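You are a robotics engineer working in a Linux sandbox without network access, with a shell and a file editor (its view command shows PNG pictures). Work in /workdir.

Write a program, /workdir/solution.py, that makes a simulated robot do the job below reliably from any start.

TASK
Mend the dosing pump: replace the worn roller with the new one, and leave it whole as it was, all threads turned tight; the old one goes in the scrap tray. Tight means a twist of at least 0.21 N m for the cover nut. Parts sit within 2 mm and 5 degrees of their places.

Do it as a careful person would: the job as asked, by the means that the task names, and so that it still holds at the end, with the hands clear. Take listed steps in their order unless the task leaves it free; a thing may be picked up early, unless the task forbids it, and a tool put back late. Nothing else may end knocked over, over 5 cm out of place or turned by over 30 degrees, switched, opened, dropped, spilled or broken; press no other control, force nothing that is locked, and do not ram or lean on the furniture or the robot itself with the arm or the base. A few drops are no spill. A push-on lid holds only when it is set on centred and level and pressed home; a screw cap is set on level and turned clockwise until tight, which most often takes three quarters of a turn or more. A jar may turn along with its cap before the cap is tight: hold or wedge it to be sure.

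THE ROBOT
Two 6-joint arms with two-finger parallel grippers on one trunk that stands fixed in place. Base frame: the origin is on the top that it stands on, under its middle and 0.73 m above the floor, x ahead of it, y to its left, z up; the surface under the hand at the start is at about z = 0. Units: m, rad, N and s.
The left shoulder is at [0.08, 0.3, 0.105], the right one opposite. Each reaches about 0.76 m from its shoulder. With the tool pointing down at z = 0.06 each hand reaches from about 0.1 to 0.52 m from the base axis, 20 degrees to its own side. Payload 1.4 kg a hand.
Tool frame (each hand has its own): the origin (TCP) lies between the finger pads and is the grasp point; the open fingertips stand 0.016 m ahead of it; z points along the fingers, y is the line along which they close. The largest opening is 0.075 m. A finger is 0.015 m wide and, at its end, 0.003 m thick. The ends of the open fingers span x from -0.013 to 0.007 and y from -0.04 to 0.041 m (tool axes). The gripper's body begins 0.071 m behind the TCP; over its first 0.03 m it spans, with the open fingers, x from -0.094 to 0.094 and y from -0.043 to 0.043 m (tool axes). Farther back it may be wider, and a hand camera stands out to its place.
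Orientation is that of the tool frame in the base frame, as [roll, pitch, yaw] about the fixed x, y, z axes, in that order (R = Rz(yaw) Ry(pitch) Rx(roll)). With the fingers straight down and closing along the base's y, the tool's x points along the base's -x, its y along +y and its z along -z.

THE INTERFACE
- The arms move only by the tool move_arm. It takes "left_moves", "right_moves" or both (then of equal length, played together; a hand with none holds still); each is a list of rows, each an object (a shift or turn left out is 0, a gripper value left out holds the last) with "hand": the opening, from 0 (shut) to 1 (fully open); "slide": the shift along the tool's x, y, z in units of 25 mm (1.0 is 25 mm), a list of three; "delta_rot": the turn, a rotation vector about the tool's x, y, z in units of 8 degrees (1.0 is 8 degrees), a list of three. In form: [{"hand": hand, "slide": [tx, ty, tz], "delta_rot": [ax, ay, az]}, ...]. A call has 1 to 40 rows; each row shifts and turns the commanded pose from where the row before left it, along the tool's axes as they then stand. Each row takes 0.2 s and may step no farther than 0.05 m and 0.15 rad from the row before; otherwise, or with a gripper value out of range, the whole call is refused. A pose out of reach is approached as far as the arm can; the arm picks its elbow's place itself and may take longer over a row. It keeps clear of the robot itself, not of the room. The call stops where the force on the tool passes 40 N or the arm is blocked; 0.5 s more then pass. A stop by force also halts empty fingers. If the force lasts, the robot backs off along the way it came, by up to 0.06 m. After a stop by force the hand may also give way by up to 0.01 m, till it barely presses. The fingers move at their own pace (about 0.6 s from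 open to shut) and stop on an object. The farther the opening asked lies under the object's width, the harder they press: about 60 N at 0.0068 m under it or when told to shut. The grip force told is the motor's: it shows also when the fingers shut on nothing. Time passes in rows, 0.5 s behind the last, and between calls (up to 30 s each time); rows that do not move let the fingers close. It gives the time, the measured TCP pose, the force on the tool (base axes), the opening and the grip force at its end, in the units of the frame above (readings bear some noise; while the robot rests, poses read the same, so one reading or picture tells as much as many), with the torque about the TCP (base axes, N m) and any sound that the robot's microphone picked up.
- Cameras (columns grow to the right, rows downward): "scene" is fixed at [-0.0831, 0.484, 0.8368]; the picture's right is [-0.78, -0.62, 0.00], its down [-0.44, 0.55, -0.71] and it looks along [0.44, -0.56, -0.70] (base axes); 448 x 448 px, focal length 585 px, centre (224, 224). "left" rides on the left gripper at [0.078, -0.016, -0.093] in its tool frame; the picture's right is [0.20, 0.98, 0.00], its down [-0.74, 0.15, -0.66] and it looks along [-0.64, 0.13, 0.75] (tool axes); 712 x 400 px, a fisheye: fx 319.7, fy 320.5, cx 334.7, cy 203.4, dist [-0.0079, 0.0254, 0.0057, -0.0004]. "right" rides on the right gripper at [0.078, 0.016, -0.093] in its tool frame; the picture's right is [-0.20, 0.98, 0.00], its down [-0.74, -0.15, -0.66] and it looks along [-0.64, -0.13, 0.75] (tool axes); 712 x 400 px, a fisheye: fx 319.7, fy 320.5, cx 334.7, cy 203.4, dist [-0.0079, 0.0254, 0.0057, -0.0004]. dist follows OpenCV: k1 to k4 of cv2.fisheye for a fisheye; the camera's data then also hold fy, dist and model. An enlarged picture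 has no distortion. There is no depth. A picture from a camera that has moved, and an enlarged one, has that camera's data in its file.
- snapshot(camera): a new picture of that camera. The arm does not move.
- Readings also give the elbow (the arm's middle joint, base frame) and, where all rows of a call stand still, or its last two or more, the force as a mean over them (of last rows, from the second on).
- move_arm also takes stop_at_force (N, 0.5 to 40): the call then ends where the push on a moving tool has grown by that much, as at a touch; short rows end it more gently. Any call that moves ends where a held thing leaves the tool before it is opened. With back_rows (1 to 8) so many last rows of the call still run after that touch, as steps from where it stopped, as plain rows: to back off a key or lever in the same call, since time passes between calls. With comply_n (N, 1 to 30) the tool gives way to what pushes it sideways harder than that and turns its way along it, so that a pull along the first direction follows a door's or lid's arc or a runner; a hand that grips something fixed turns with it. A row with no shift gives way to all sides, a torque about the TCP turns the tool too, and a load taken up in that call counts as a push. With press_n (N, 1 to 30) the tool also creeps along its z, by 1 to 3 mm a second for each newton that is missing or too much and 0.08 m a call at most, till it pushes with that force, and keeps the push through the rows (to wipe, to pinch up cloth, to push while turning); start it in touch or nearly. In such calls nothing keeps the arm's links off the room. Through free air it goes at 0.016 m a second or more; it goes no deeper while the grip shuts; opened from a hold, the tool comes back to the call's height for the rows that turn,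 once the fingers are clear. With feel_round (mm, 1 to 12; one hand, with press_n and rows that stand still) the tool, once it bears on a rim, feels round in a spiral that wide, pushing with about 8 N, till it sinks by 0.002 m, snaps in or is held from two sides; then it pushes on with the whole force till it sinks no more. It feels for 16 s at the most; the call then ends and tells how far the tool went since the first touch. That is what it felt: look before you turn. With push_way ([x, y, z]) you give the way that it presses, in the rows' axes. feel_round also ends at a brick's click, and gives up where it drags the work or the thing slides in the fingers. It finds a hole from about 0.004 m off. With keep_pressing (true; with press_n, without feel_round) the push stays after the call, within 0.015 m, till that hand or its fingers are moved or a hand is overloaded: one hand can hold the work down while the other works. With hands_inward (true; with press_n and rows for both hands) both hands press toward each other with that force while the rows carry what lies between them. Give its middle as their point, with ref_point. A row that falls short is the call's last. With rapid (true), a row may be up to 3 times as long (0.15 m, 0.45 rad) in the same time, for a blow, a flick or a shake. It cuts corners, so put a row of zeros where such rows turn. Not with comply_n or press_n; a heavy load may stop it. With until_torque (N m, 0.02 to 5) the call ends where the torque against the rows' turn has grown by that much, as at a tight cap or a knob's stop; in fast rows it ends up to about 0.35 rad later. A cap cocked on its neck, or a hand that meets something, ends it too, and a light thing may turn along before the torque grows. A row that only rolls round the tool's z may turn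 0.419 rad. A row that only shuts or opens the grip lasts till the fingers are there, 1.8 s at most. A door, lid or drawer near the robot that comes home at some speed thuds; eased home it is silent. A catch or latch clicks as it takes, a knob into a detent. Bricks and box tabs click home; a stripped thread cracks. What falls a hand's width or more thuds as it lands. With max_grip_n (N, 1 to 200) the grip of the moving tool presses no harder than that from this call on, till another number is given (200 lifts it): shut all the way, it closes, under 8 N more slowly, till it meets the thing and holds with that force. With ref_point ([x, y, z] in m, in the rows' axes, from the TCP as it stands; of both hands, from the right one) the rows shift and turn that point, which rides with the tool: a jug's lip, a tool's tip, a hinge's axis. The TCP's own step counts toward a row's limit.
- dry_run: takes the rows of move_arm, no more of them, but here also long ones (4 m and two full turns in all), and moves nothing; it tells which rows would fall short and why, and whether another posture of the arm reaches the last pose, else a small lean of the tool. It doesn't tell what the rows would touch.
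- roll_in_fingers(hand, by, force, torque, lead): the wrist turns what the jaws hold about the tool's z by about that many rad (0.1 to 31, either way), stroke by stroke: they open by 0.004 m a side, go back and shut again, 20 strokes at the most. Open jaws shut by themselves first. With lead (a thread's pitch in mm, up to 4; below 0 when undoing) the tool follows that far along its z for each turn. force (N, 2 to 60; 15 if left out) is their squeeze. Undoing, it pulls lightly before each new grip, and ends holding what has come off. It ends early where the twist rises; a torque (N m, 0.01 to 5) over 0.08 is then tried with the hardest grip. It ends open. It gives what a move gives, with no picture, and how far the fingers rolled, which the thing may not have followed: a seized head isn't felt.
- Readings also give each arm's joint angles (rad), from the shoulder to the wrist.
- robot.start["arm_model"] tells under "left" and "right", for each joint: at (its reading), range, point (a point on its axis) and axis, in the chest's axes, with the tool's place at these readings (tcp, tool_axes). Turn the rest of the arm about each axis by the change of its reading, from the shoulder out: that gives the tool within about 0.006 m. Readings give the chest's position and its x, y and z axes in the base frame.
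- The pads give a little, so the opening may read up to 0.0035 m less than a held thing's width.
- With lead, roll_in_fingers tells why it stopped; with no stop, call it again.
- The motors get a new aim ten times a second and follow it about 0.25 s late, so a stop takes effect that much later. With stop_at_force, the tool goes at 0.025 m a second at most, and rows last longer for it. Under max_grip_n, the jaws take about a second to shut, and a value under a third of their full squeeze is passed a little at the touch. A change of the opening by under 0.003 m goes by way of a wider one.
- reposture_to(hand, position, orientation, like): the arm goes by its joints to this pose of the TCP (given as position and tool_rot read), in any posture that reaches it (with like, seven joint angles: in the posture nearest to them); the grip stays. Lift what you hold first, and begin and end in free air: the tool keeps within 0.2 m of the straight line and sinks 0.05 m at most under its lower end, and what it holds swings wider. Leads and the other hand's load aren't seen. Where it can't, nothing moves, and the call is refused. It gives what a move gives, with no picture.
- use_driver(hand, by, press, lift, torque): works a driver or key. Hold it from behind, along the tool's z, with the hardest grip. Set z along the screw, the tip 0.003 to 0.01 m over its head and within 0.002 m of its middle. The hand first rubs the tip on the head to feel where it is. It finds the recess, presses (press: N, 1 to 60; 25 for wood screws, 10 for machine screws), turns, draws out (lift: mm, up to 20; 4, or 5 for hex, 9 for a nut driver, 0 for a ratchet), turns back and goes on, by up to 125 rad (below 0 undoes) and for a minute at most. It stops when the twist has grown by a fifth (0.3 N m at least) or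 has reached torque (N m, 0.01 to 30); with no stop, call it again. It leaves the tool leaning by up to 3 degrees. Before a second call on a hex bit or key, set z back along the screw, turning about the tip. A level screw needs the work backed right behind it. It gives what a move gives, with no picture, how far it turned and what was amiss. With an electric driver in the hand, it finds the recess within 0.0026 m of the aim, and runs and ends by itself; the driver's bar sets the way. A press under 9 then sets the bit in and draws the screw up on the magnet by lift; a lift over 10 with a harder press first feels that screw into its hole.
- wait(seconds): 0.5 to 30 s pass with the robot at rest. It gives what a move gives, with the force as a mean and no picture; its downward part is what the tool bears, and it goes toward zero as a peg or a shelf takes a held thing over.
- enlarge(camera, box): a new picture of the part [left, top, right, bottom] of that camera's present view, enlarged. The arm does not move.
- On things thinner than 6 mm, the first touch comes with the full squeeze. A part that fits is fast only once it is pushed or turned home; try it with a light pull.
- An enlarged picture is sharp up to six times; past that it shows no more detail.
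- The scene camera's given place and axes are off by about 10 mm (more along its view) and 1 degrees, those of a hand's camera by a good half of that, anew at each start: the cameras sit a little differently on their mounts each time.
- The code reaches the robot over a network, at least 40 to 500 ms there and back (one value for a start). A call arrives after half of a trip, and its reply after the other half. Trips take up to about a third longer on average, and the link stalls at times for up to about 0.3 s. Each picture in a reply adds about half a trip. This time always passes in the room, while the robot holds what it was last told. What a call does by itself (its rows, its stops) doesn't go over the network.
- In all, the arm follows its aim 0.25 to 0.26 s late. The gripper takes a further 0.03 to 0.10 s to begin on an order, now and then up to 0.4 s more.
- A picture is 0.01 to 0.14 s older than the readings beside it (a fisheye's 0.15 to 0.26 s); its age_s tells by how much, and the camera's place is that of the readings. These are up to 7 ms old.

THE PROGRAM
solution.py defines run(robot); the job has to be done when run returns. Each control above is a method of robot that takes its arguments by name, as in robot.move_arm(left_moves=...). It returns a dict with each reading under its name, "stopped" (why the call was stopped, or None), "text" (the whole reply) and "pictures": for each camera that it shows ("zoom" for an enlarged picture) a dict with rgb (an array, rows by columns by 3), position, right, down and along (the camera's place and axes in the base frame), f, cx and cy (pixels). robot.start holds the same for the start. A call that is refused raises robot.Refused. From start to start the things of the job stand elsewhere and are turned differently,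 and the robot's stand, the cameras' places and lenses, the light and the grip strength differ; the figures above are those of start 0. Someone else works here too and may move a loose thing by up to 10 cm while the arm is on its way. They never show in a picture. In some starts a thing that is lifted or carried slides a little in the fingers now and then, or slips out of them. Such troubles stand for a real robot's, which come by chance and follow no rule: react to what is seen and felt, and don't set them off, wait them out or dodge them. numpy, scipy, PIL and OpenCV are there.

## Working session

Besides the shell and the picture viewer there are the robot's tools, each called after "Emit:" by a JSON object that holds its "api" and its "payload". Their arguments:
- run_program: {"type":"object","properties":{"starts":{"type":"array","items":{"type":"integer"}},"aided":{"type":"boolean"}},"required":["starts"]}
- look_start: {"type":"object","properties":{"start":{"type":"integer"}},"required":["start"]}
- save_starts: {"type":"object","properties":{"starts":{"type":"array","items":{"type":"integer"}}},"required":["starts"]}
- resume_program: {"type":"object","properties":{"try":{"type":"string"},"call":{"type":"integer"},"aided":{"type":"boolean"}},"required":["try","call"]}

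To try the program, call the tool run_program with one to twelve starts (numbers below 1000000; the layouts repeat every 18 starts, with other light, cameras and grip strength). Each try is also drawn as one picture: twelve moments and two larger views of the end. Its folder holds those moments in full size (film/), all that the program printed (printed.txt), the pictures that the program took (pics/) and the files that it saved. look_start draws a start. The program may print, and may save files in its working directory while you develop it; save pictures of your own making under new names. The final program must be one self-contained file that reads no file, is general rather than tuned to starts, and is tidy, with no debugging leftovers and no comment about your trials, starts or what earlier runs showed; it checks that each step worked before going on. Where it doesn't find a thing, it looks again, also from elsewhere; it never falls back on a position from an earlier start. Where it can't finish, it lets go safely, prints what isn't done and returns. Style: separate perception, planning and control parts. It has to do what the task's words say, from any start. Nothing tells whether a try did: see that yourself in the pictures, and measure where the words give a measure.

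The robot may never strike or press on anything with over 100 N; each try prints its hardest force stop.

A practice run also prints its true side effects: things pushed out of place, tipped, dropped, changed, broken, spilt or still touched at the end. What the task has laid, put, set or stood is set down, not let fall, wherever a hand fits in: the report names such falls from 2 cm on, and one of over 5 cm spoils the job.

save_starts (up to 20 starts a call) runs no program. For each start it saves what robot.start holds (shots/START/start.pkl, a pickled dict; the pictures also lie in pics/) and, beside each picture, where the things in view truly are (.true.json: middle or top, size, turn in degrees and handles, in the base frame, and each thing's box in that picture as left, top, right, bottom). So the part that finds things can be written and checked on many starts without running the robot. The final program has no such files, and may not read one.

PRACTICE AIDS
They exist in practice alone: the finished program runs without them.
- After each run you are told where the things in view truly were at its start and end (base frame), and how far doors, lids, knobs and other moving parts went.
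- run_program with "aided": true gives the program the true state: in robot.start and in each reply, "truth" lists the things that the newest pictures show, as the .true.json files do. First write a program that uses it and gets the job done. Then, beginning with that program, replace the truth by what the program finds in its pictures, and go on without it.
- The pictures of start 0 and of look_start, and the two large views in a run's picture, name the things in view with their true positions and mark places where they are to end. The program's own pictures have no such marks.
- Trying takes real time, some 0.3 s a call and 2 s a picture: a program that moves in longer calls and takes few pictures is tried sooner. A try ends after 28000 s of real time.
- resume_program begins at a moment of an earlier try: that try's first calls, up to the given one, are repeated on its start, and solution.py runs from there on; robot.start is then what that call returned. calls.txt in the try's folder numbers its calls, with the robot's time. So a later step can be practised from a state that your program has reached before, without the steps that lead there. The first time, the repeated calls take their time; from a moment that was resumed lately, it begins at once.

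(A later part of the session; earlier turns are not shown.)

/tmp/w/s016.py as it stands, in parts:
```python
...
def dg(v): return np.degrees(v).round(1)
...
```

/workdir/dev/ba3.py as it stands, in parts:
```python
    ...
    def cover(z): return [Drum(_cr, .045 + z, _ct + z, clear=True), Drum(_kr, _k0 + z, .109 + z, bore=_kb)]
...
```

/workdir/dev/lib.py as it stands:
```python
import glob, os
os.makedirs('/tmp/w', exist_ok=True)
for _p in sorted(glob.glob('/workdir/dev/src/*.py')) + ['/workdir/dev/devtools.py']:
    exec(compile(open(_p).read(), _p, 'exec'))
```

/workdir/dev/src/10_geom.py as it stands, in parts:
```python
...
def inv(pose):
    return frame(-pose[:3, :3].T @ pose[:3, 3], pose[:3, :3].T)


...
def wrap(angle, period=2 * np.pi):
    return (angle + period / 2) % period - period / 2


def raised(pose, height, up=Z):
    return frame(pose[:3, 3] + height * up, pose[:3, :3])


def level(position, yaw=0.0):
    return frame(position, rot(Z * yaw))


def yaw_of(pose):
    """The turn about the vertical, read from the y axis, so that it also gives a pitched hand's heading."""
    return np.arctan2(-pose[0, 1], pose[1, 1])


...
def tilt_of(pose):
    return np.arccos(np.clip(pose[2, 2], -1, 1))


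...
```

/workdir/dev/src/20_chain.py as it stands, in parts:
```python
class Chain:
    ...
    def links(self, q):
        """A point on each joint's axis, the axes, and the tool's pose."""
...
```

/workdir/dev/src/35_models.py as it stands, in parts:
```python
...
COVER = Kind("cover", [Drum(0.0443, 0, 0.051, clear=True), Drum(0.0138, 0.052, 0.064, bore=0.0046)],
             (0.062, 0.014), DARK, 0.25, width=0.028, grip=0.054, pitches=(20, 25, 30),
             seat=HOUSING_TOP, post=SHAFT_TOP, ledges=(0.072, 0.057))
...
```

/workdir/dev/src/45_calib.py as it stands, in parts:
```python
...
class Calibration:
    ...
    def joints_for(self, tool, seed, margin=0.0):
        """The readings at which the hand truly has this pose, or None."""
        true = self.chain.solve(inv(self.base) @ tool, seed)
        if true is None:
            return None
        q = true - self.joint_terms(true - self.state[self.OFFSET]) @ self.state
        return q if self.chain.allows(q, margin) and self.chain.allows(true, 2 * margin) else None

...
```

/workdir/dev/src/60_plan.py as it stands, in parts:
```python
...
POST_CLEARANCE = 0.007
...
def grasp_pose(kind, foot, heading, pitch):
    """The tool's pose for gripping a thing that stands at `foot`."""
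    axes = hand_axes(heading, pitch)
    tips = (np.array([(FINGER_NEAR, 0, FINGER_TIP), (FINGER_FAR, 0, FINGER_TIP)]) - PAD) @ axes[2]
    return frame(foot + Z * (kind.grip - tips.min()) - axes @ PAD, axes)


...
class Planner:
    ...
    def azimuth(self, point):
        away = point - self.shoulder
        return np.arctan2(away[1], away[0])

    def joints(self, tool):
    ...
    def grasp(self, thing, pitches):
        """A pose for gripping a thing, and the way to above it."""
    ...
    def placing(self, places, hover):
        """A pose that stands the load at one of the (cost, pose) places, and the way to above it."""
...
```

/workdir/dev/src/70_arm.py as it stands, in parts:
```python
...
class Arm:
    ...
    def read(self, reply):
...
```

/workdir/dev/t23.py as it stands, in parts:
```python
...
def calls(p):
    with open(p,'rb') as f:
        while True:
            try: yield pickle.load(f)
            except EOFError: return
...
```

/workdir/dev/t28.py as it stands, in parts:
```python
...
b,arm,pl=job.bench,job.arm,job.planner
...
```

```bash
cd /workdir/dev; sed -n '1,/^rng=/p' t28.py | head -n -1 > t28base.py; cat > t29.py <<'EOF'
exec(open('/workdir/dev/t28base.py').read())
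q0=arm.q.copy(); print('q0',q0.round(2), 'shoulder',pl.shoulder, arm.chain.low, arm.chain.high)
for p in eval(sys.argv[2]):
    p=np.r_[p,0]; b.load=None; b.cover.pose=level(p,0); arm.q=q0; arm.gap=.03
    print(p,'r',np.linalg.norm(p-pl.shoulder).round(3),'az',dg(pl.azimuth(p)))
    for pitch in (-20,-10,0,10,20,30):
        s=''
        for turn in (0,30,60,90,120,180,-30,-60,-90,-120):
            pose=grasp_pose(COVER,p,pl.azimuth(p)+np.radians(turn),np.radians(pitch))
            s+=' %4d:%s%s'%(turn,'y' if pl.joints(pose) is not None else '-','y' if pl.joints(raised(pose,.03)) is not None else '-')
        print('   pitch',pitch,s)
    try:
        pose,path=pl.grasp(b.cover,COVER.pitches); print('   grasp ok',dg(yaw_of(pose)-pl.azimuth(p)),dg(np.pi-tilt_of(pose)))
        b.load,b.hold=b.cover,inv(pose)@b.cover.pose; arm.q=pl.joints(raised(pose,.025)); arm.gap=.027
        pose2,path=pl.placing([(0,b.cover.seat)],COVER.post+POST_CLEARANCE-COVER.seat); print('   placing ok')
    except Setback as e: print('  ',e)
EOF
python3 t29.py 025_start61 '[(.214,-.289),(.262,-.297),(.278,-.334)]' 2>&1 | tail -32; python3 t29.py 025_start51 '[(.316,-.312),(.296,-.236)]' 2>&1 | tail -20; cat src/20_chain.py
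```

```text
q0 [ 0.71 -0.    1.72  1.14  1.47 -0.32] shoulder [ 0.0608 -0.2821  0.    ] [-2.5831 -1.5359  0.0349 -1.5359  0.0349 -2.0595] [3.0194 2.0595 3.0543 1.5359 3.1067 2.0595]
[ 0.214 -0.289  0.   ] r 0.153 az -2.6
   pitch -20     0:yy   30:yy   60:yy   90:yy  120:--  180:--  -30:yy  -60:yy  -90:yy -120:--
   pitch -10     0:yy   30:yy   60:yy   90:--  120:--  180:--  -30:yy  -60:yy  -90:-- -120:--
   pitch 0     0:yy   30:y-   60:--   90:--  120:--  180:--  -30:yy  -60:--  -90:-- -120:--
   pitch 10     0:--   30:--   60:--   90:--  120:--  180:--  -30:--  -60:--  -90:-- -120:--
   pitch 20     0:--   30:--   60:--   90:--  120:--  180:--  -30:--  -60:--  -90:-- -120:--
   pitch 30     0:--   30:--   60:--   90:--  120:--  180:--  -30:--  -60:--  -90:-- -120:--
   the place is out of reach
[ 0.262 -0.297  0.   ] r 0.202 az -4.2
   pitch -20     0:yy   30:yy   60:yy   90:yy  120:--  180:--  -30:yy  -60:yy  -90:yy -120:y-
   pitch -10     0:yy   30:yy   60:yy   90:yy  120:--  180:--  -30:yy  -60:yy  -90:yy -120:--
   pitch 0     0:yy   30:yy   60:yy   90:yy  120:--  180:--  -30:yy  -60:yy  -90:yy -120:--
   pitch 10     0:yy   30:yy   60:yy   90:yy  120:--  180:--  -30:yy  -60:yy  -90:yy -120:--
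   pitch 20     0:--   30:--   60:--   90:yy  120:--  180:--  -30:--  -60:--  -90:yy -120:--
   pitch 30     0:--   30:--   60:--   90:yy  120:--  180:--  -30:--  -60:--  -90:yy -120:--
   grasp ok -85.8 20.0
   there is no clear way for the hand
[ 0.278 -0.334  0.   ] r 0.223 az -13.4
   pitch -20     0:y-   30:yy   60:yy   90:yy  120:yy  180:--  -30:yy  -60:yy  -90:yy -120:yy
   pitch -10     0:yy   30:yy   60:yy   90:yy  120:yy  180:--  -30:yy  -60:yy  -90:yy -120:yy
   pitch 0     0:yy   30:yy   60:yy   90:yy  120:yy  180:--  -30:yy  -60:yy  -90:yy -120:yy
   pitch 10     0:yy   30:yy   60:yy   90:yy  120:--  180:--  -30:yy  -60:yy  -90:yy -120:--
   pitch 20     0:--   30:--   60:yy   90:yy  120:--  180:--  -30:--  -60:yy  -90:yy -120:--
   pitch 30     0:--   30:--   60:yy   90:yy  120:--  180:--  -30:--  -60:--  -90:yy -120:--
   grasp ok -76.6 20.0
   there is no clear way for the hand
q0 [ 0.75  0.22  1.47  1.1   1.5  -0.32] shoulder [ 0.0871 -0.2829  0.    ] [-2.5831 -1.5359  0.0349 -1.5359  0.0349 -2.0595] [3.0194 2.0595 3.0543 1.5359 3.1067 2.0595]
[ 0.316 -0.312  0.   ] r 0.231 az -7.2
   pitch -20     0:y-   30:yy   60:yy   90:yy  120:yy  180:--  -30:yy  -60:yy  -90:yy -120:yy
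   pitch -10     0:yy   30:yy   60:yy   90:yy  120:yy  180:--  -30:yy  -60:yy  -90:yy -120:yy
   pitch 0     0:yy   30:yy   60:yy   90:yy  120:yy  180:--  -30:yy  -60:yy  -90:yy -120:yy
   pitch 10     0:yy   30:yy   60:yy   90:yy  120:--  180:--  -30:yy  -60:yy  -90:yy -120:--
   pitch 20     0:--   30:y-   60:yy   90:yy  120:--  180:--  -30:y-  -60:yy  -90:yy -120:--
   pitch 30     0:--   30:--   60:yy   90:yy  120:--  180:--  -30:--  -60:yy  -90:yy -120:--
   grasp ok -82.8 20.0
   there is no clear way for the hand
[ 0.296 -0.236  0.   ] r 0.214 az 12.7
   pitch -20     0:y-   30:yy   60:yy   90:yy  120:yy  180:--  -30:yy  -60:yy  -90:yy -120:y-
   pitch -10     0:yy   30:yy   60:yy   90:yy  120:yy  180:--  -30:yy  -60:yy  -90:yy -120:--
   pitch 0     0:yy   30:yy   60:yy   90:yy  120:yy  180:--  -30:yy  -60:yy  -90:yy -120:y-
   pitch 10     0:yy   30:yy   60:yy   90:yy  120:--  180:--  -30:yy  -60:yy  -90:yy -120:--
   pitch 20     0:--   30:--   60:y-   90:yy  120:--  180:--  -30:--  -60:yy  -90:yy -120:--
   pitch 30     0:--   30:--   60:--   90:yy  120:--  180:--  -30:--  -60:--  -90:yy -120:--
   grasp ok -72.7 20.0
   there is no clear way for the hand


class Chain:
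    """Kinematics of one arm, from the model that the robot gives at the start."""

    USED = [0, 1, 3, 4, 5, 6]

    def __init__(self, start, side):
        model = start["arm_model"][side]
        chest = frame(start["chest position"], np.array(start["chest axes"]).T)
        self.home = np.array(model["at"])[self.USED]
        self.low, self.high = np.array(model["range"])[self.USED].T
        self.points = apply(chest, np.array(model["point"])[self.USED])
        self.axes = unit(np.array(model["axis"])[self.USED] @ chest[:3, :3].T)
        self.tip = chest @ frame(model["tcp"], Rotation.from_matrix(np.array(model["tool_axes"]).T).as_matrix())

    def links(self, q):
        """A point on each joint's axis, the axes, and the tool's pose."""
        turns = rot(self.axes * (q - self.home)[:, None])
        pose, points, axes = np.eye(4), [], []
        for turn, point, axis in zip(turns, self.points, self.axes):
            points.append(apply(pose, point))
            axes.append(pose[:3, :3] @ axis)
            pose = pose @ frame(point - turn @ point, turn)
        return np.array(points), np.array(axes), pose @ self.tip

    def tool(self, q):
        return self.links(q)[2]

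    def jacobian(self, q):
        points, axes, tool = self.links(q)
        return np.vstack([np.cross(axes, tool[:3, 3] - points).T, axes.T]), tool

    def outward(self, points):
        """How far the points lie outside the shoulder."""
        return (points[..., 1] - self.points[0, 1]) * np.sign(self.points[0, 1])

    def allows(self, q, margin):
        return (q > self.low + margin).all() and (q < self.high - margin).all()

    def solve(self, pose, seed):
        """Joint angles near `seed` that give the pose, or None."""
        q = np.array(seed, float)
        for _ in range(30):
            jacobian, tool = self.jacobian(q)
            error = difference(pose, tool)
            if np.abs(error).max() < 1e-5:
                return q
            step = np.linalg.solve(jacobian.T @ jacobian + 1e-6 * np.eye(6), jacobian.T @ error)
            q = np.clip(q + step * min(1.0, 0.5 / np.abs(step).max()), self.low - 0.2, self.high + 0.2)
        return None
```

```bash
cd /workdir/dev; cat > t30.py <<'EOF'
exec(open('/workdir/dev/t28base.py').read())
for r in (.1,.13,.16,.19,.22,.25):
  for z in (0,.07,.13):
    s='r %.2f z %.2f'%(r,z)
    for pitch in (-20,-10,0,10,20):
        p=pl.shoulder+[r,0,z]; tool=grasp_pose(COVER,p,0,np.radians(pitch))
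        seed=arm.chain.home.copy(); seed[[0,5]]=0,wrap(0-yaw_of(tool))
        q=arm.calibration.joints_for(tool,seed,0.02)
        if q is None: s+=' | %d none          '%pitch; continue
        sh,_,el,*_=arm.chain.links(q)[0]
        s+=' | %d e%4.0f %s'%(pitch,(sh[0]-el[0])*1e3,q[1:4].round(1))
    print(s)
EOF
python3 t30.py 025_start61 2>&1 | tail -18; grep -n -i "elbow\|furniture\|wall" /workdir/runs/*/printed.txt | head; cat src/45_calib.py
```

```text
r 0.10 z 0.00 | -20 e  10 [-0.1  2.3  1.3] | -10 e  58 [-0.3  2.3  1.3] | 0 e 106 [-0.5  2.4  1.2] | 10 e 151 [-0.7  2.5  1.2] | 20 e 191 [-0.9  2.5  1.2]
r 0.10 z 0.07 | -20 none           | -10 none           | 0 none           | 10 e 141 [-0.7  2.2  1.4] | 20 e 175 [-0.8  2.2  1.4]
r 0.10 z 0.13 | -20 none           | -10 none           | 0 none           | 10 none           | 20 none          
r 0.13 z 0.00 | -20 e -20 [0.  2.2 1.3] | -10 e  27 [-0.2  2.2  1.2] | 0 e  74 [-0.4  2.3  1.1] | 10 e 121 [-0.6  2.4  1.1] | 20 e 165 [-0.8  2.5  1. ]
r 0.13 z 0.07 | -20 none           | -10 none           | 0 e  76 [-0.4  2.1  1.4] | 10 e 116 [-0.5  2.1  1.3] | 20 e 153 [-0.7  2.2  1.3]
r 0.13 z 0.13 | -20 none           | -10 none           | 0 none           | 10 none           | 20 e 133 [-0.6  1.9  1.5]
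r 0.16 z 0.00 | -20 e -50 [0.1 2.  1.3] | -10 e  -4 [-0.1  2.1  1.2] | 0 e  43 [-0.2  2.2  1.1] | 10 e  90 [-0.4  2.4  1. ] | 20 e 135 [-0.6  2.5  0.9]
r 0.16 z 0.07 | -20 none           | -10 none           | 0 e  47 [-0.3  2.   1.4] | 10 e  88 [-0.4  2.1  1.3] | 20 e 128 [-0.6  2.2  1.2]
r 0.16 z 0.13 | -20 none           | -10 none           | 0 none           | 10 none           | 20 e 111 [-0.5  1.9  1.4]
r 0.19 z 0.00 | -20 e -78 [0.2 1.9 1.3] | -10 e -34 [0.1 2.  1.2] | 0 e  11 [-0.1  2.2  1.1] | 10 e  58 [-0.3  2.3  1. ] | 20 e 104 [-0.5  2.4  0.9]
r 0.19 z 0.07 | -20 none           | -10 none           | 0 e  17 [-0.1  1.9  1.4] | 10 e  60 [-0.3  2.   1.2] | 20 e 102 [-0.5  2.1  1.1]
r 0.19 z 0.13 | -20 none           | -10 none           | 0 none           | 10 none           | 20 e  87 [-0.4  1.8  1.3]
r 0.22 z 0.00 | -20 e-105 [0.3 1.8 1.4] | -10 e -63 [0.2 1.9 1.2] | 0 e -19 [-0.   2.   1.1] | 10 e  27 [-0.2  2.2  0.9] | 20 e  73 [-0.4  2.3  0.8]
r 0.22 z 0.07 | -20 none           | -10 none           | 0 e -12 [-0.   1.8  1.4] | 10 e  31 [-0.2  1.9  1.2] | 20 e  74 [-0.4  2.   1.1]
r 0.22 z 0.13 | -20 none           | -10 none           | 0 none           | 10 e  19 [-0.1  1.6  1.5] | 20 e  61 [-0.3  1.8  1.3]
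r 0.25 z 0.00 | -20 e-132 [0.4 1.6 1.4] | -10 e -91 [0.3 1.8 1.2] | 0 e -48 [0.1 1.9 1.1] | 10 e  -4 [-0.1  2.1  0.9] | 20 e  41 [-0.2  2.2  0.8]
r 0.25 z 0.07 | -20 none           | -10 none           | 0 e -42 [0.1 1.7 1.4] | 10 e   1 [-0.1  1.8  1.2] | 20 e  45 [-0.2  2.   1. ]
r 0.25 z 0.13 | -20 none           | -10 none           | 0 none           | 10 e -10 [-0.   1.5  1.4] | 20 e  33 [-0.2  1.7  1.3]
/workdir/runs/003_start9/printed.txt:13:left_elbow: [0.1922, 0.299, 0.3441]
/workdir/runs/003_start9/printed.txt:22:right_elbow: [0.195, -0.2991, 0.3419]
/workdir/runs/003_start9/printed.txt:26:dict_keys(['stopped', 'text', 't', 'left_position', 'left_tool_rot', 'left_wrist_force', 'left_mean force', 'left_wrist_torque', 'left_finger_gap', 'left_grasp_force', 'left_joint angles', 'left_elbow', 'right_position', 'right_tool_rot', 'right_wrist_force', 'right_mean force', 'right_wrist_torque', 'right_finger_gap', 'right_grasp_force', 'right_joint angles', 'right_elbow', "right joints allow a turn about the tool's z of", 'chest position', 'chest axes', 'truth', 'pictures'])


def camera_pose(picture):
    axes = np.c_[picture["right"], picture["down"], picture["along"]]
    return frame(picture["position"], Rotation.from_matrix(axes).as_matrix())


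class Calibration:
    """A Kalman filter for where the hand and its camera truly are, given the joints' readings.

    It learns from pictures of the pump, which stands level and fixes the frame, and of the fingers.
    """

    OFFSET, SAG, PLAY, MOUNT, BASE, LOCAL = (
        slice(0, 6), slice(6, 9), slice(9, 10), slice(10, 16), slice(16, 22), slice(22, 28))
    LOCAL_SIGMA = 0.002

    def __init__(self, chain, mount):
        self.chain, self.given_mount, self.last_way = chain, mount, 0.0
        self.state = np.zeros(28)
        self.state[self.SAG], self.state[self.PLAY] = (0.01, 0.05, 0.0), -0.002
        self.spread = np.diag(np.r_[[0.02] * 3, [0.03] * 3, 0.02, 0.04, 0.04, 0.0015, [0.004] * 3, [0.009] * 3,
                                    0.02, 0.02, 0.002, 1e-4, 1e-4, 0.05, [self.LOCAL_SIGMA] * 6] ** 2)

    @property
    def mount(self):
        return nudged(self.given_mount, self.state[self.MOUNT])

    @property
    def base(self):
        return nudged(np.eye(4), self.state[self.BASE])

    def joint_terms(self, q):
        """The matrix that turns the state into the joints' errors at this posture."""
        points, axes, tool = self.chain.links(q)
        terms = np.zeros((6, len(self.state)))
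        terms[:, self.OFFSET] = terms[:, self.LOCAL] = np.eye(6)
        levers = np.cross(apply(tool, [0, 0, -0.11]) - points[1:4], -Z)
        terms[1:4, self.SAG] = np.diag((levers * axes[1:4]).sum(1) - [0.25, 0.22, 0.0])
        terms[0, self.PLAY] = self.last_way
        return terms

    def tool(self, q):
        return self.base @ self.chain.tool(q + self.joint_terms(q) @ self.state)

    def camera(self, q):
        return self.tool(q) @ self.mount

    def joints_for(self, tool, seed, margin=0.0):
        """The readings at which the hand truly has this pose, or None."""
        true = self.chain.solve(inv(self.base) @ tool, seed)
        if true is None:
            return None
        q = true - self.joint_terms(true - self.state[self.OFFSET]) @ self.state
        return q if self.chain.allows(q, margin) and self.chain.allows(true, 2 * margin) else None

    def sensitivity(self, q, point):
        """How the camera moves, as a nudge about `point`, for each change of the state."""
        terms = self.joint_terms(q)
        jacobian, tool = self.chain.jacobian(q + terms @ self.state)
        tool = self.base @ tool
        matrix = carry_over(tool[:3, 3], point) @ np.kron(np.eye(2), self.base[:3, :3]) @ jacobian @ terms
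        matrix[:, self.MOUNT] = carry_over((tool @ self.mount)[:3, 3], point) @ np.kron(np.eye(2), tool[:3, :3])
        matrix[:, self.BASE] = carry_over(self.base[:3, 3], point)
        return matrix

    def view_spread(self, q, point):
        matrix = self.sensitivity(q, point)
        return matrix @ self.spread @ matrix.T

    def moved(self, before, after):
        """The errors that belong to one posture fade as the arm leaves it."""
        change = after - before
        self.last_way = float(np.clip(self.last_way + change[0] / 0.003, -1, 1))
        keep = np.exp(-0.1 * np.abs(change).any() - np.linalg.norm(change) / 0.3)
        fade = np.ones(len(self.state))
        fade[self.LOCAL] = keep
        self.state, self.spread = self.state * fade, self.spread * np.outer(fade, fade)
        self.spread[self.LOCAL, self.LOCAL] += np.eye(6) * (1 - keep ** 2) * self.LOCAL_SIGMA ** 2

    def update(self, measure):
        """`measure` gives, at the present state, the error, its sensitivity and its information."""
        prior, stiffness = self.state.copy(), np.linalg.inv(self.spread)
        for _ in range(4):
            error, matrix, information = measure()
            total = stiffness + matrix.T @ information @ matrix
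            self.state = self.state + np.linalg.solve(
                total, matrix.T @ information @ error + stiffness @ (prior - self.state))
        self.spread = np.linalg.inv(total)
        self.spread = (self.spread + self.spread.T) / 2

    def learn_fixed(self, view, fit, true_pose):
        """Takes in that a body known to be at `true_pose` was seen at the fitted pose."""
        seen = inv(view.pose) @ fit.pose
        self.update(lambda: (difference(true_pose, self.camera(view.joints) @ seen),
                             self.sensitivity(view.joints, true_pose[:3, 3]), fit.information))
        view.pose = self.camera(view.joints)

    def learn_fingers(self, view, fit):
        """Takes in where the fingers, which mark the tool's frame, were seen."""
        seen, axes = inv(view.pose) @ fit.pose, np.kron(np.eye(2), fit.pose[:3, :3])

        def measure():
            matrix = np.zeros((6, len(self.state)))
            matrix[:, self.MOUNT] = carry_over(self.mount[:3, 3], np.zeros(3))
            return difference(np.eye(4), self.mount @ seen), matrix, axes.T @ fit.information @ axes

        self.update(measure)
```

View /workdir/runs/025_start61/film.png

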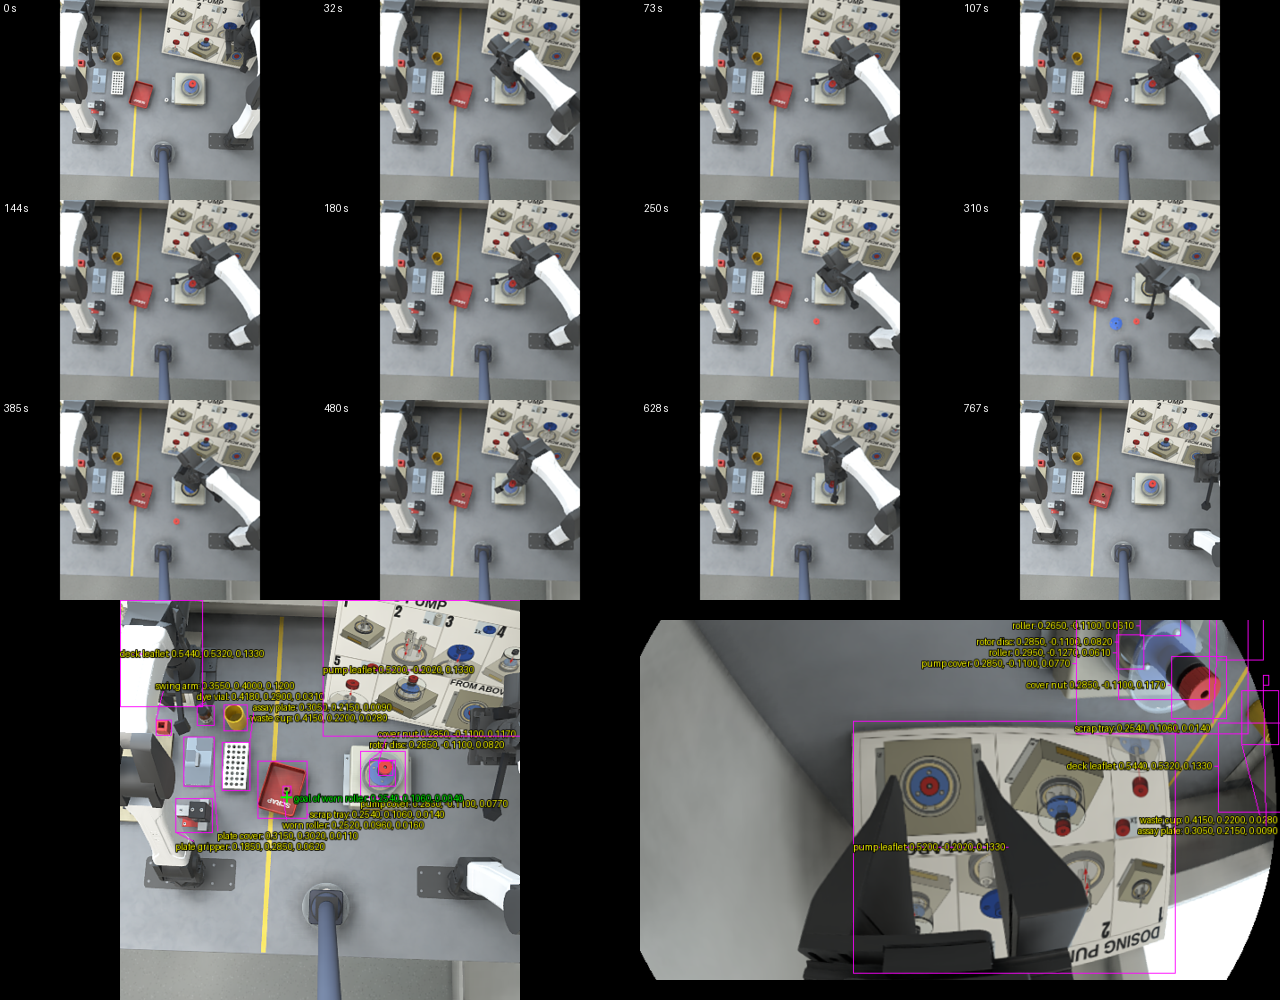

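```bash
cd /workdir; ls; ls shots | tr '\n' ' '; ls shots/1 shots/1/pics; cat dev/mont.py
```

```text
dev
pics
runs
shots
solution.py
start0
0 1 10 11 12 13 14 15 16 17 2 3 4 5 6 7 8 9 shots/1:
pics
start.pkl

shots/1/pics:
000_left.json
000_left.png
000_left.true.json
000_right.json
000_right.png
000_right.true.json
000_scene.json
000_scene.png
000_scene.true.json
import sys,numpy as np
from PIL import Image,ImageDraw
def mont(files,out,cols=2,w=None):
    ims=[Image.open(f).convert('RGB') if isinstance(f,str) else Image.fromarray(f) for f in files]
    if w: ims=[i.resize((w,int(i.height*w/i.width)),Image.LANCZOS) for i in ims]
    W=max(i.width for i in ims);rows=[ims[i:i+cols] for i in range(0,len(ims),cols)]
    H=[max(i.height for i in r) for r in rows]
    o=Image.new('RGB',(W*min(cols,len(ims)),sum(H)));y=0;k=0
    for r,h in zip(rows,H):
        for j,i in enumerate(r):
            o.paste(i,(j*W,y))
            if isinstance(files[k],str): ImageDraw.Draw(o).text((j*W+3,y+3),files[k].split('/')[-1],fill=(255,255,0))
            k+=1
        y+=h
    o.save(out)
if __name__=='__main__':
    mont(sys.argv[3:],'/workdir/dev/a.png',int(sys.argv[1]),int(sys.argv[2]) or None)
```

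```bash
cd /workdir/dev; python3 mont.py 6 330 $(for i in $(seq 0 17); do echo /workdir/shots/$i/pics/000_scene.png; done)
```

```text
(no output)
```

View /workdir/dev/a.png

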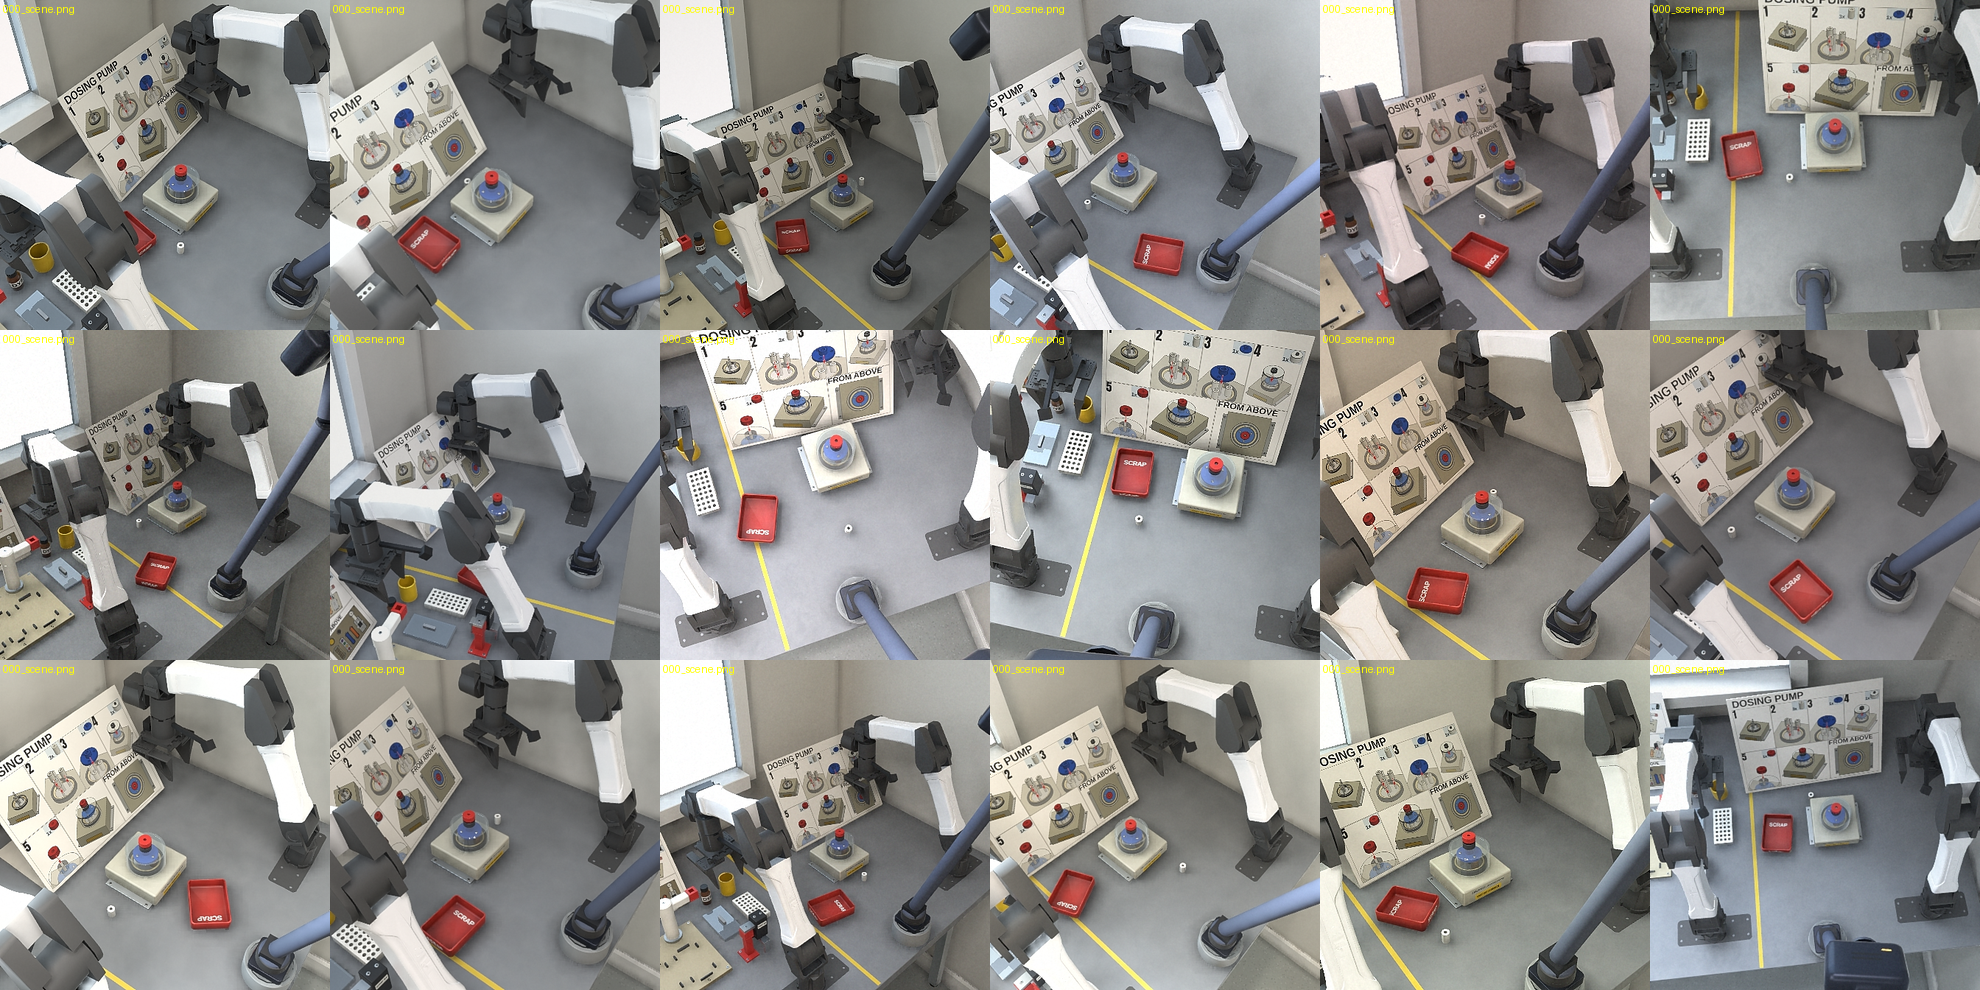

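```bash
cd /workdir/dev; cat > t31.py <<'EOF'
import pickle,glob,numpy as np,sys
for d in sorted(glob.glob('/workdir/runs/0[012]*/calls.pkl')):
    if d.split('/')[3][:3]>'022': continue
    E=[];st=[]
    with open(d,'rb') as f:
        while True:
            try: n,kw,r=pickle.load(f)
            except Exception: break
            if 'right_elbow' in r:
                E.append(r['right_elbow'])
                if r.get('stopped'): st.append((len(E),np.round(r['right_elbow'],3).tolist(),r['stopped'][:50]))
    E=np.array(E)
    if len(E) and (E[:,0].min()<.015 or E[:,1].min()<-.362 or st): print(d.split('/')[3],'minx',E[E[:,0].argmin()].round(3),'miny',E[E[:,1].argmin()].round(3),st[:3])
EOF
python3 t31.py 2>&1 | cut -c1-330 | head -50; grep -l -i "wall\|furniture" /workdir/runs/*/*.txt | head
```

```text
007_start9 minx [-0.018 -0.32   0.349] miny [-0.018 -0.32   0.349] [(16, [0.172, -0.198, 0.334], 'the force on the tool changed by as much as was as'), (17, [0.172, -0.198, 0.334], 'the jaws are shut, and hold nothing')]
008_start9 minx [-0.018 -0.32   0.349] miny [-0.018 -0.32   0.349] []
009_start9 minx [-0.018 -0.32   0.349] miny [-0.018 -0.32   0.349] []
010_start9 minx [-0.039 -0.275  0.339] miny [-0.025 -0.348  0.341] []
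011_start1 minx [-0.022 -0.347  0.343] miny [-0.022 -0.347  0.343] []
011_start20 minx [-0.023 -0.347  0.343] miny [-0.004 -0.356  0.347] []
012_start0 minx [-0.027 -0.337  0.343] miny [ 0.037 -0.394  0.342] []
012_start1 minx [-0.004 -0.302  0.355] miny [ 0.003 -0.347  0.352] []
012_start11 minx [ 0.002 -0.302  0.357] miny [ 0.003 -0.347  0.352] []
012_start13 minx [ 0.001 -0.301  0.357] miny [ 0.003 -0.348  0.351] []
012_start15 minx [ 0.003 -0.348  0.351] miny [ 0.003 -0.348  0.351] []
012_start17 minx [ 0.003 -0.302  0.358] miny [ 0.003 -0.348  0.352] []
012_start3 minx [-0.028 -0.264  0.342] miny [ 0.044 -0.397  0.341] []
012_start4 minx [-0.009 -0.356  0.346] miny [-0.009 -0.356  0.346] []
012_start5 minx [ 0.002 -0.302  0.357] miny [ 0.004 -0.348  0.352] []
012_start6 minx [-0.034 -0.309  0.343] miny [ 0.045 -0.393  0.343] []
012_start7 minx [-0.011 -0.36   0.344] miny [-0.011 -0.36   0.344] []
012_start8 minx [ 0.001 -0.302  0.357] miny [ 0.002 -0.349  0.351] []
013_start5 minx [-0.035 -0.302  0.343] miny [ 0.005 -0.381  0.341] []
014_start5 minx [ 0.001 -0.372  0.343] miny [ 0.001 -0.372  0.343] []
015_start5 minx [ 0.001 -0.372  0.343] miny [ 0.001 -0.372  0.343] []
016_start1 minx [-0.003 -0.302  0.356] miny [-0.003 -0.371  0.343] []
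016_start5 minx [ 0.002 -0.301  0.357] miny [ 0.004 -0.348  0.352] [(261, [0.146, -0.223, 0.351], 'stopped in row 4 (right hand): the torque grew by ')]
017_start5 minx [ 0.002 -0.301  0.357] miny [ 0.004 -0.348  0.352] [(261, [0.146, -0.223, 0.351], 'stopped in row 4 (right hand): the torque grew by ')]
018_start5 minx [ 0.002 -0.301  0.357] miny [ 0.004 -0.348  0.352] [(261, [0.146, -0.223, 0.351], 'stopped in row 4 (right hand): the torque grew by ')]
019_start1 minx [-0.004 -0.302  0.355] miny [ 0.003 -0.347  0.352] [(306, [0.156, -0.216, 0.346], 'stopped in row 4 (right hand): the torque grew by '), (419, [0.158, -0.22, 0.347], 'stopped in row 13 (right hand): the torque grew by')]
019_start10 minx [-0.005 -0.355  0.347] miny [-0.005 -0.355  0.347] [(244, [0.088, -0.269, 0.368], 'stopped in row 3 (right hand): the torque grew by '), (315, [0.116, -0.264, 0.365], 'stopped in row 26 (right hand): the torque grew by'), (332, [0.093, -0.264, 0.367], 'stopped in row 4 (right hand): the torque grew by ')]
019_start12 minx [ 0.004 -0.349  0.352] miny [ 0.004 -0.349  0.352] [(242, [0.135, -0.222, 0.354], 'stopped in row 3 (right hand): the torque grew by '), (304, [0.145, -0.213, 0.349], 'stopped in row 8 (right hand): the torque grew by '), (356, [0.14, -0.217, 0.351], 'stopped in row 6 (right hand): the torque grew by ')]
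019_start2 minx [-0.023 -0.339  0.344] miny [-0.003 -0.354  0.348] [(224, [0.104, -0.253, 0.365], 'stopped in row 6 (right hand): the torque grew by '), (284, [0.123, -0.259, 0.363], 'stopped in row 23 (right hand): the torque grew by'), (325, [0.126, -0.255, 0.362], 'stopped in row 23 (right hand): the held thing lef')]
020_start14 minx [ 0.003 -0.348  0.351] miny [ 0.003 -0.348  0.351] []
020_start16 minx [ 0.002 -0.302  0.357] miny [ 0.003 -0.347  0.352] []
020_start18 minx [-0.015 -0.317  0.351] miny [ 0.003 -0.347  0.352] []
020_start21 minx [ 0.001 -0.301  0.357] miny [ 0.002 -0.375  0.343] []
020_start22 minx [-0.035 -0.303  0.342] miny [ 0.006 -0.375  0.344] []
020_start24 minx [-0.037 -0.303  0.342] miny [ 0.001 -0.372  0.344] []
020_start25 minx [-0.011 -0.359  0.344] miny [-0.011 -0.359  0.344] []
020_start26 minx [-0.001 -0.373  0.343] miny [-0.001 -0.373  0.343] [(163, [0.124, -0.246, 0.361], 'stopped in row 11 (right hand): the held thing lef')]
020_start27 minx [ 0.003 -0.301  0.358] miny [ 0.004 -0.346  0.352] []
020_start29 minx [ 0.002 -0.301  0.357] miny [ 0.018 -0.347  0.356] []
021_start30 minx [ 0.004 -0.302  0.358] miny [ 0.004 -0.347  0.352] []
021_start31 minx [-0.034 -0.306  0.343] miny [ 0.041 -0.394  0.342] [(7, [-0.002, -0.377, 0.341], 'stopped in row 10 (right hand): the arm was blocke')]
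021_start32 minx [ 0.002 -0.301  0.357] miny [ 0.003 -0.347  0.352] []
021_start33 minx [ 0.004 -0.348  0.352] miny [ 0.004 -0.348  0.352] []
021_start34 minx [ 0.001 -0.302  0.357] miny [ 0.004 -0.346  0.352] []
021_start35 minx [-0.013 -0.319  0.351] miny [-0.002 -0.373  0.342] [(218, [0.053, -0.301, 0.368], 'stopped in row 8 (right hand): the held thing left')]
021_start36 minx [ 0.002 -0.301  0.357] miny [ 0.004 -0.347  0.352] []
021_start37 minx [-0.002 -0.301  0.356] miny [-0.001 -0.374  0.342] []
021_start38 minx [-0.    -0.374  0.342] miny [-0.    -0.374  0.342] []
021_start39 minx [-0.001 -0.376  0.342] miny [-0.001 -0.376  0.342] []
021_start40 minx [-0.008 -0.355  0.346] miny [-0.008 -0.355  0.346] []
```

```bash
cd /workdir/runs; for d in 02[0-9]_start*; do grep -a -B6 "is not where it was" $d/log.txt | grep -a "see_again.*unknown" | sed "s/^/$d /" | cut -c1-200; done | head -40
```

```text
020_start18  293  see_again cover False score 0.07 n 17 moved [-0.7  7.4  0.3] [-0.  -0.1  0.1] unknown true [ -67. -152.   32.] tilt 0
020_start22  225  see_again cover False score 0.06 n 13 moved [-0.6 -0.2  0.1] [-0.  0. -0.] unknown true [  -6. -277.   32.] tilt 0
020_start22  234  see_again cover False score 0.52 n 118 moved [ 1.7  1.7 -0.5] [-0.3  0.   0. ] unknown true [  -6. -277.   32.] tilt 0
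021_start40  170  see_again new roller False score 0.00 n 0 moved [-0. -0. -0.] [-0. -0.  0.] unknown true [ 24. 135.  12.] tilt 0
022_start36  243  see_again cover False tone False score 0.09 n 21 moved [0.4 0.7 0.1] [-0. -0.  0.] unknown true [  -8. -249.   32.] tilt 0
022_start44  247  see_again rotor disc False tone False score 0.00 n 0 moved [0.1 0.4 0.1] [ 0. -0. -0.] unknown true [-199.   15.    9.] tilt 0
023_start47  206  see_again rotor disc False tone False score 0.10 n 19 moved [-2.3  0.9  0.1] [0.  0.  2.6] unknown true [-152.   82.    9.] tilt 0
025_start59  198  see_again new roller False tone False score 0.00 n 0 moved [ 0.2 -0.2  0. ] [-0. -0. -0.] unknown true [-91.  43.  12.] tilt 0
029_start63  384  see_again cover False tone False score 0.12 n 29 moved [ 4.5 -5.   0.7] [ 0.1  0.1 -0.1] unknown true [ 146. -211.   32.] tilt 0
```

```bash
cd /workdir/dev; cat > t32.py <<'EOF'
# jumps of loose things on the table in the recorded truths
import pickle,glob,numpy as np,sys
for d in sorted(glob.glob('/workdir/runs/02*/calls.pkl')):
    last={};out=[]
    with open(d,'rb') as f:
        k=0
        while True:
            try: n,kw,r=pickle.load(f)
            except Exception: break
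            k+=1
            for t in r.get('truth',[]):
                if 'centre' not in t or t['name'] not in('pump cover','rotor disc','cover nut','scrap tray','worn roller','roller','new roller'): continue
                c=np.array(t['centre']); nm=t['name']
                low={'pump cover':.0335,'rotor disc':.0105,'cover nut':.0095,'scrap tray':.0155}.get(nm,.0135)
                if nm=='roller' and c[2]>.058 and c[2]<.064: continue
                if c[2]>low: last.pop(nm,None); continue
                if nm in last and np.linalg.norm(c-last[nm])>.012: out.append('%d %s %s->%s d%.0f'%(k,nm,last[nm][:2],c[:2],np.linalg.norm(c-last[nm])*1e3))
                last[nm]=c
    if out: print(d.split('/')[3],out)
EOF
python3 t32.py 2>&1 | cut -c1-300
```

```text
020_start18 ['176 pump cover [ 0.326 -0.244]->[ 0.268 -0.212] d66']
020_start22 ['225 pump cover [ 0.332 -0.372]->[ 0.279 -0.387] d55']
021_start40 ['170 roller [0.252 0.011]->[0.309 0.025] d59']
022_start36 ['243 pump cover [ 0.393 -0.276]->[ 0.344 -0.301] d55', '244 pump cover [ 0.344 -0.301]->[ 0.327 -0.309] d19']
022_start44 ['247 rotor disc [ 0.21  -0.069]->[ 0.136 -0.045] d78']
023_start47 ['206 rotor disc [ 0.166 -0.003]->[0.133 0.022] d41']
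024_start48 ['144 cover nut [ 0.338 -0.215]->[ 0.312 -0.237] d34']
025_start59 ['198 roller [0.251 0.046]->[ 0.244 -0.017] d63']
029_start63 ['384 pump cover [ 0.421 -0.28 ]->[ 0.481 -0.271] d61']
```

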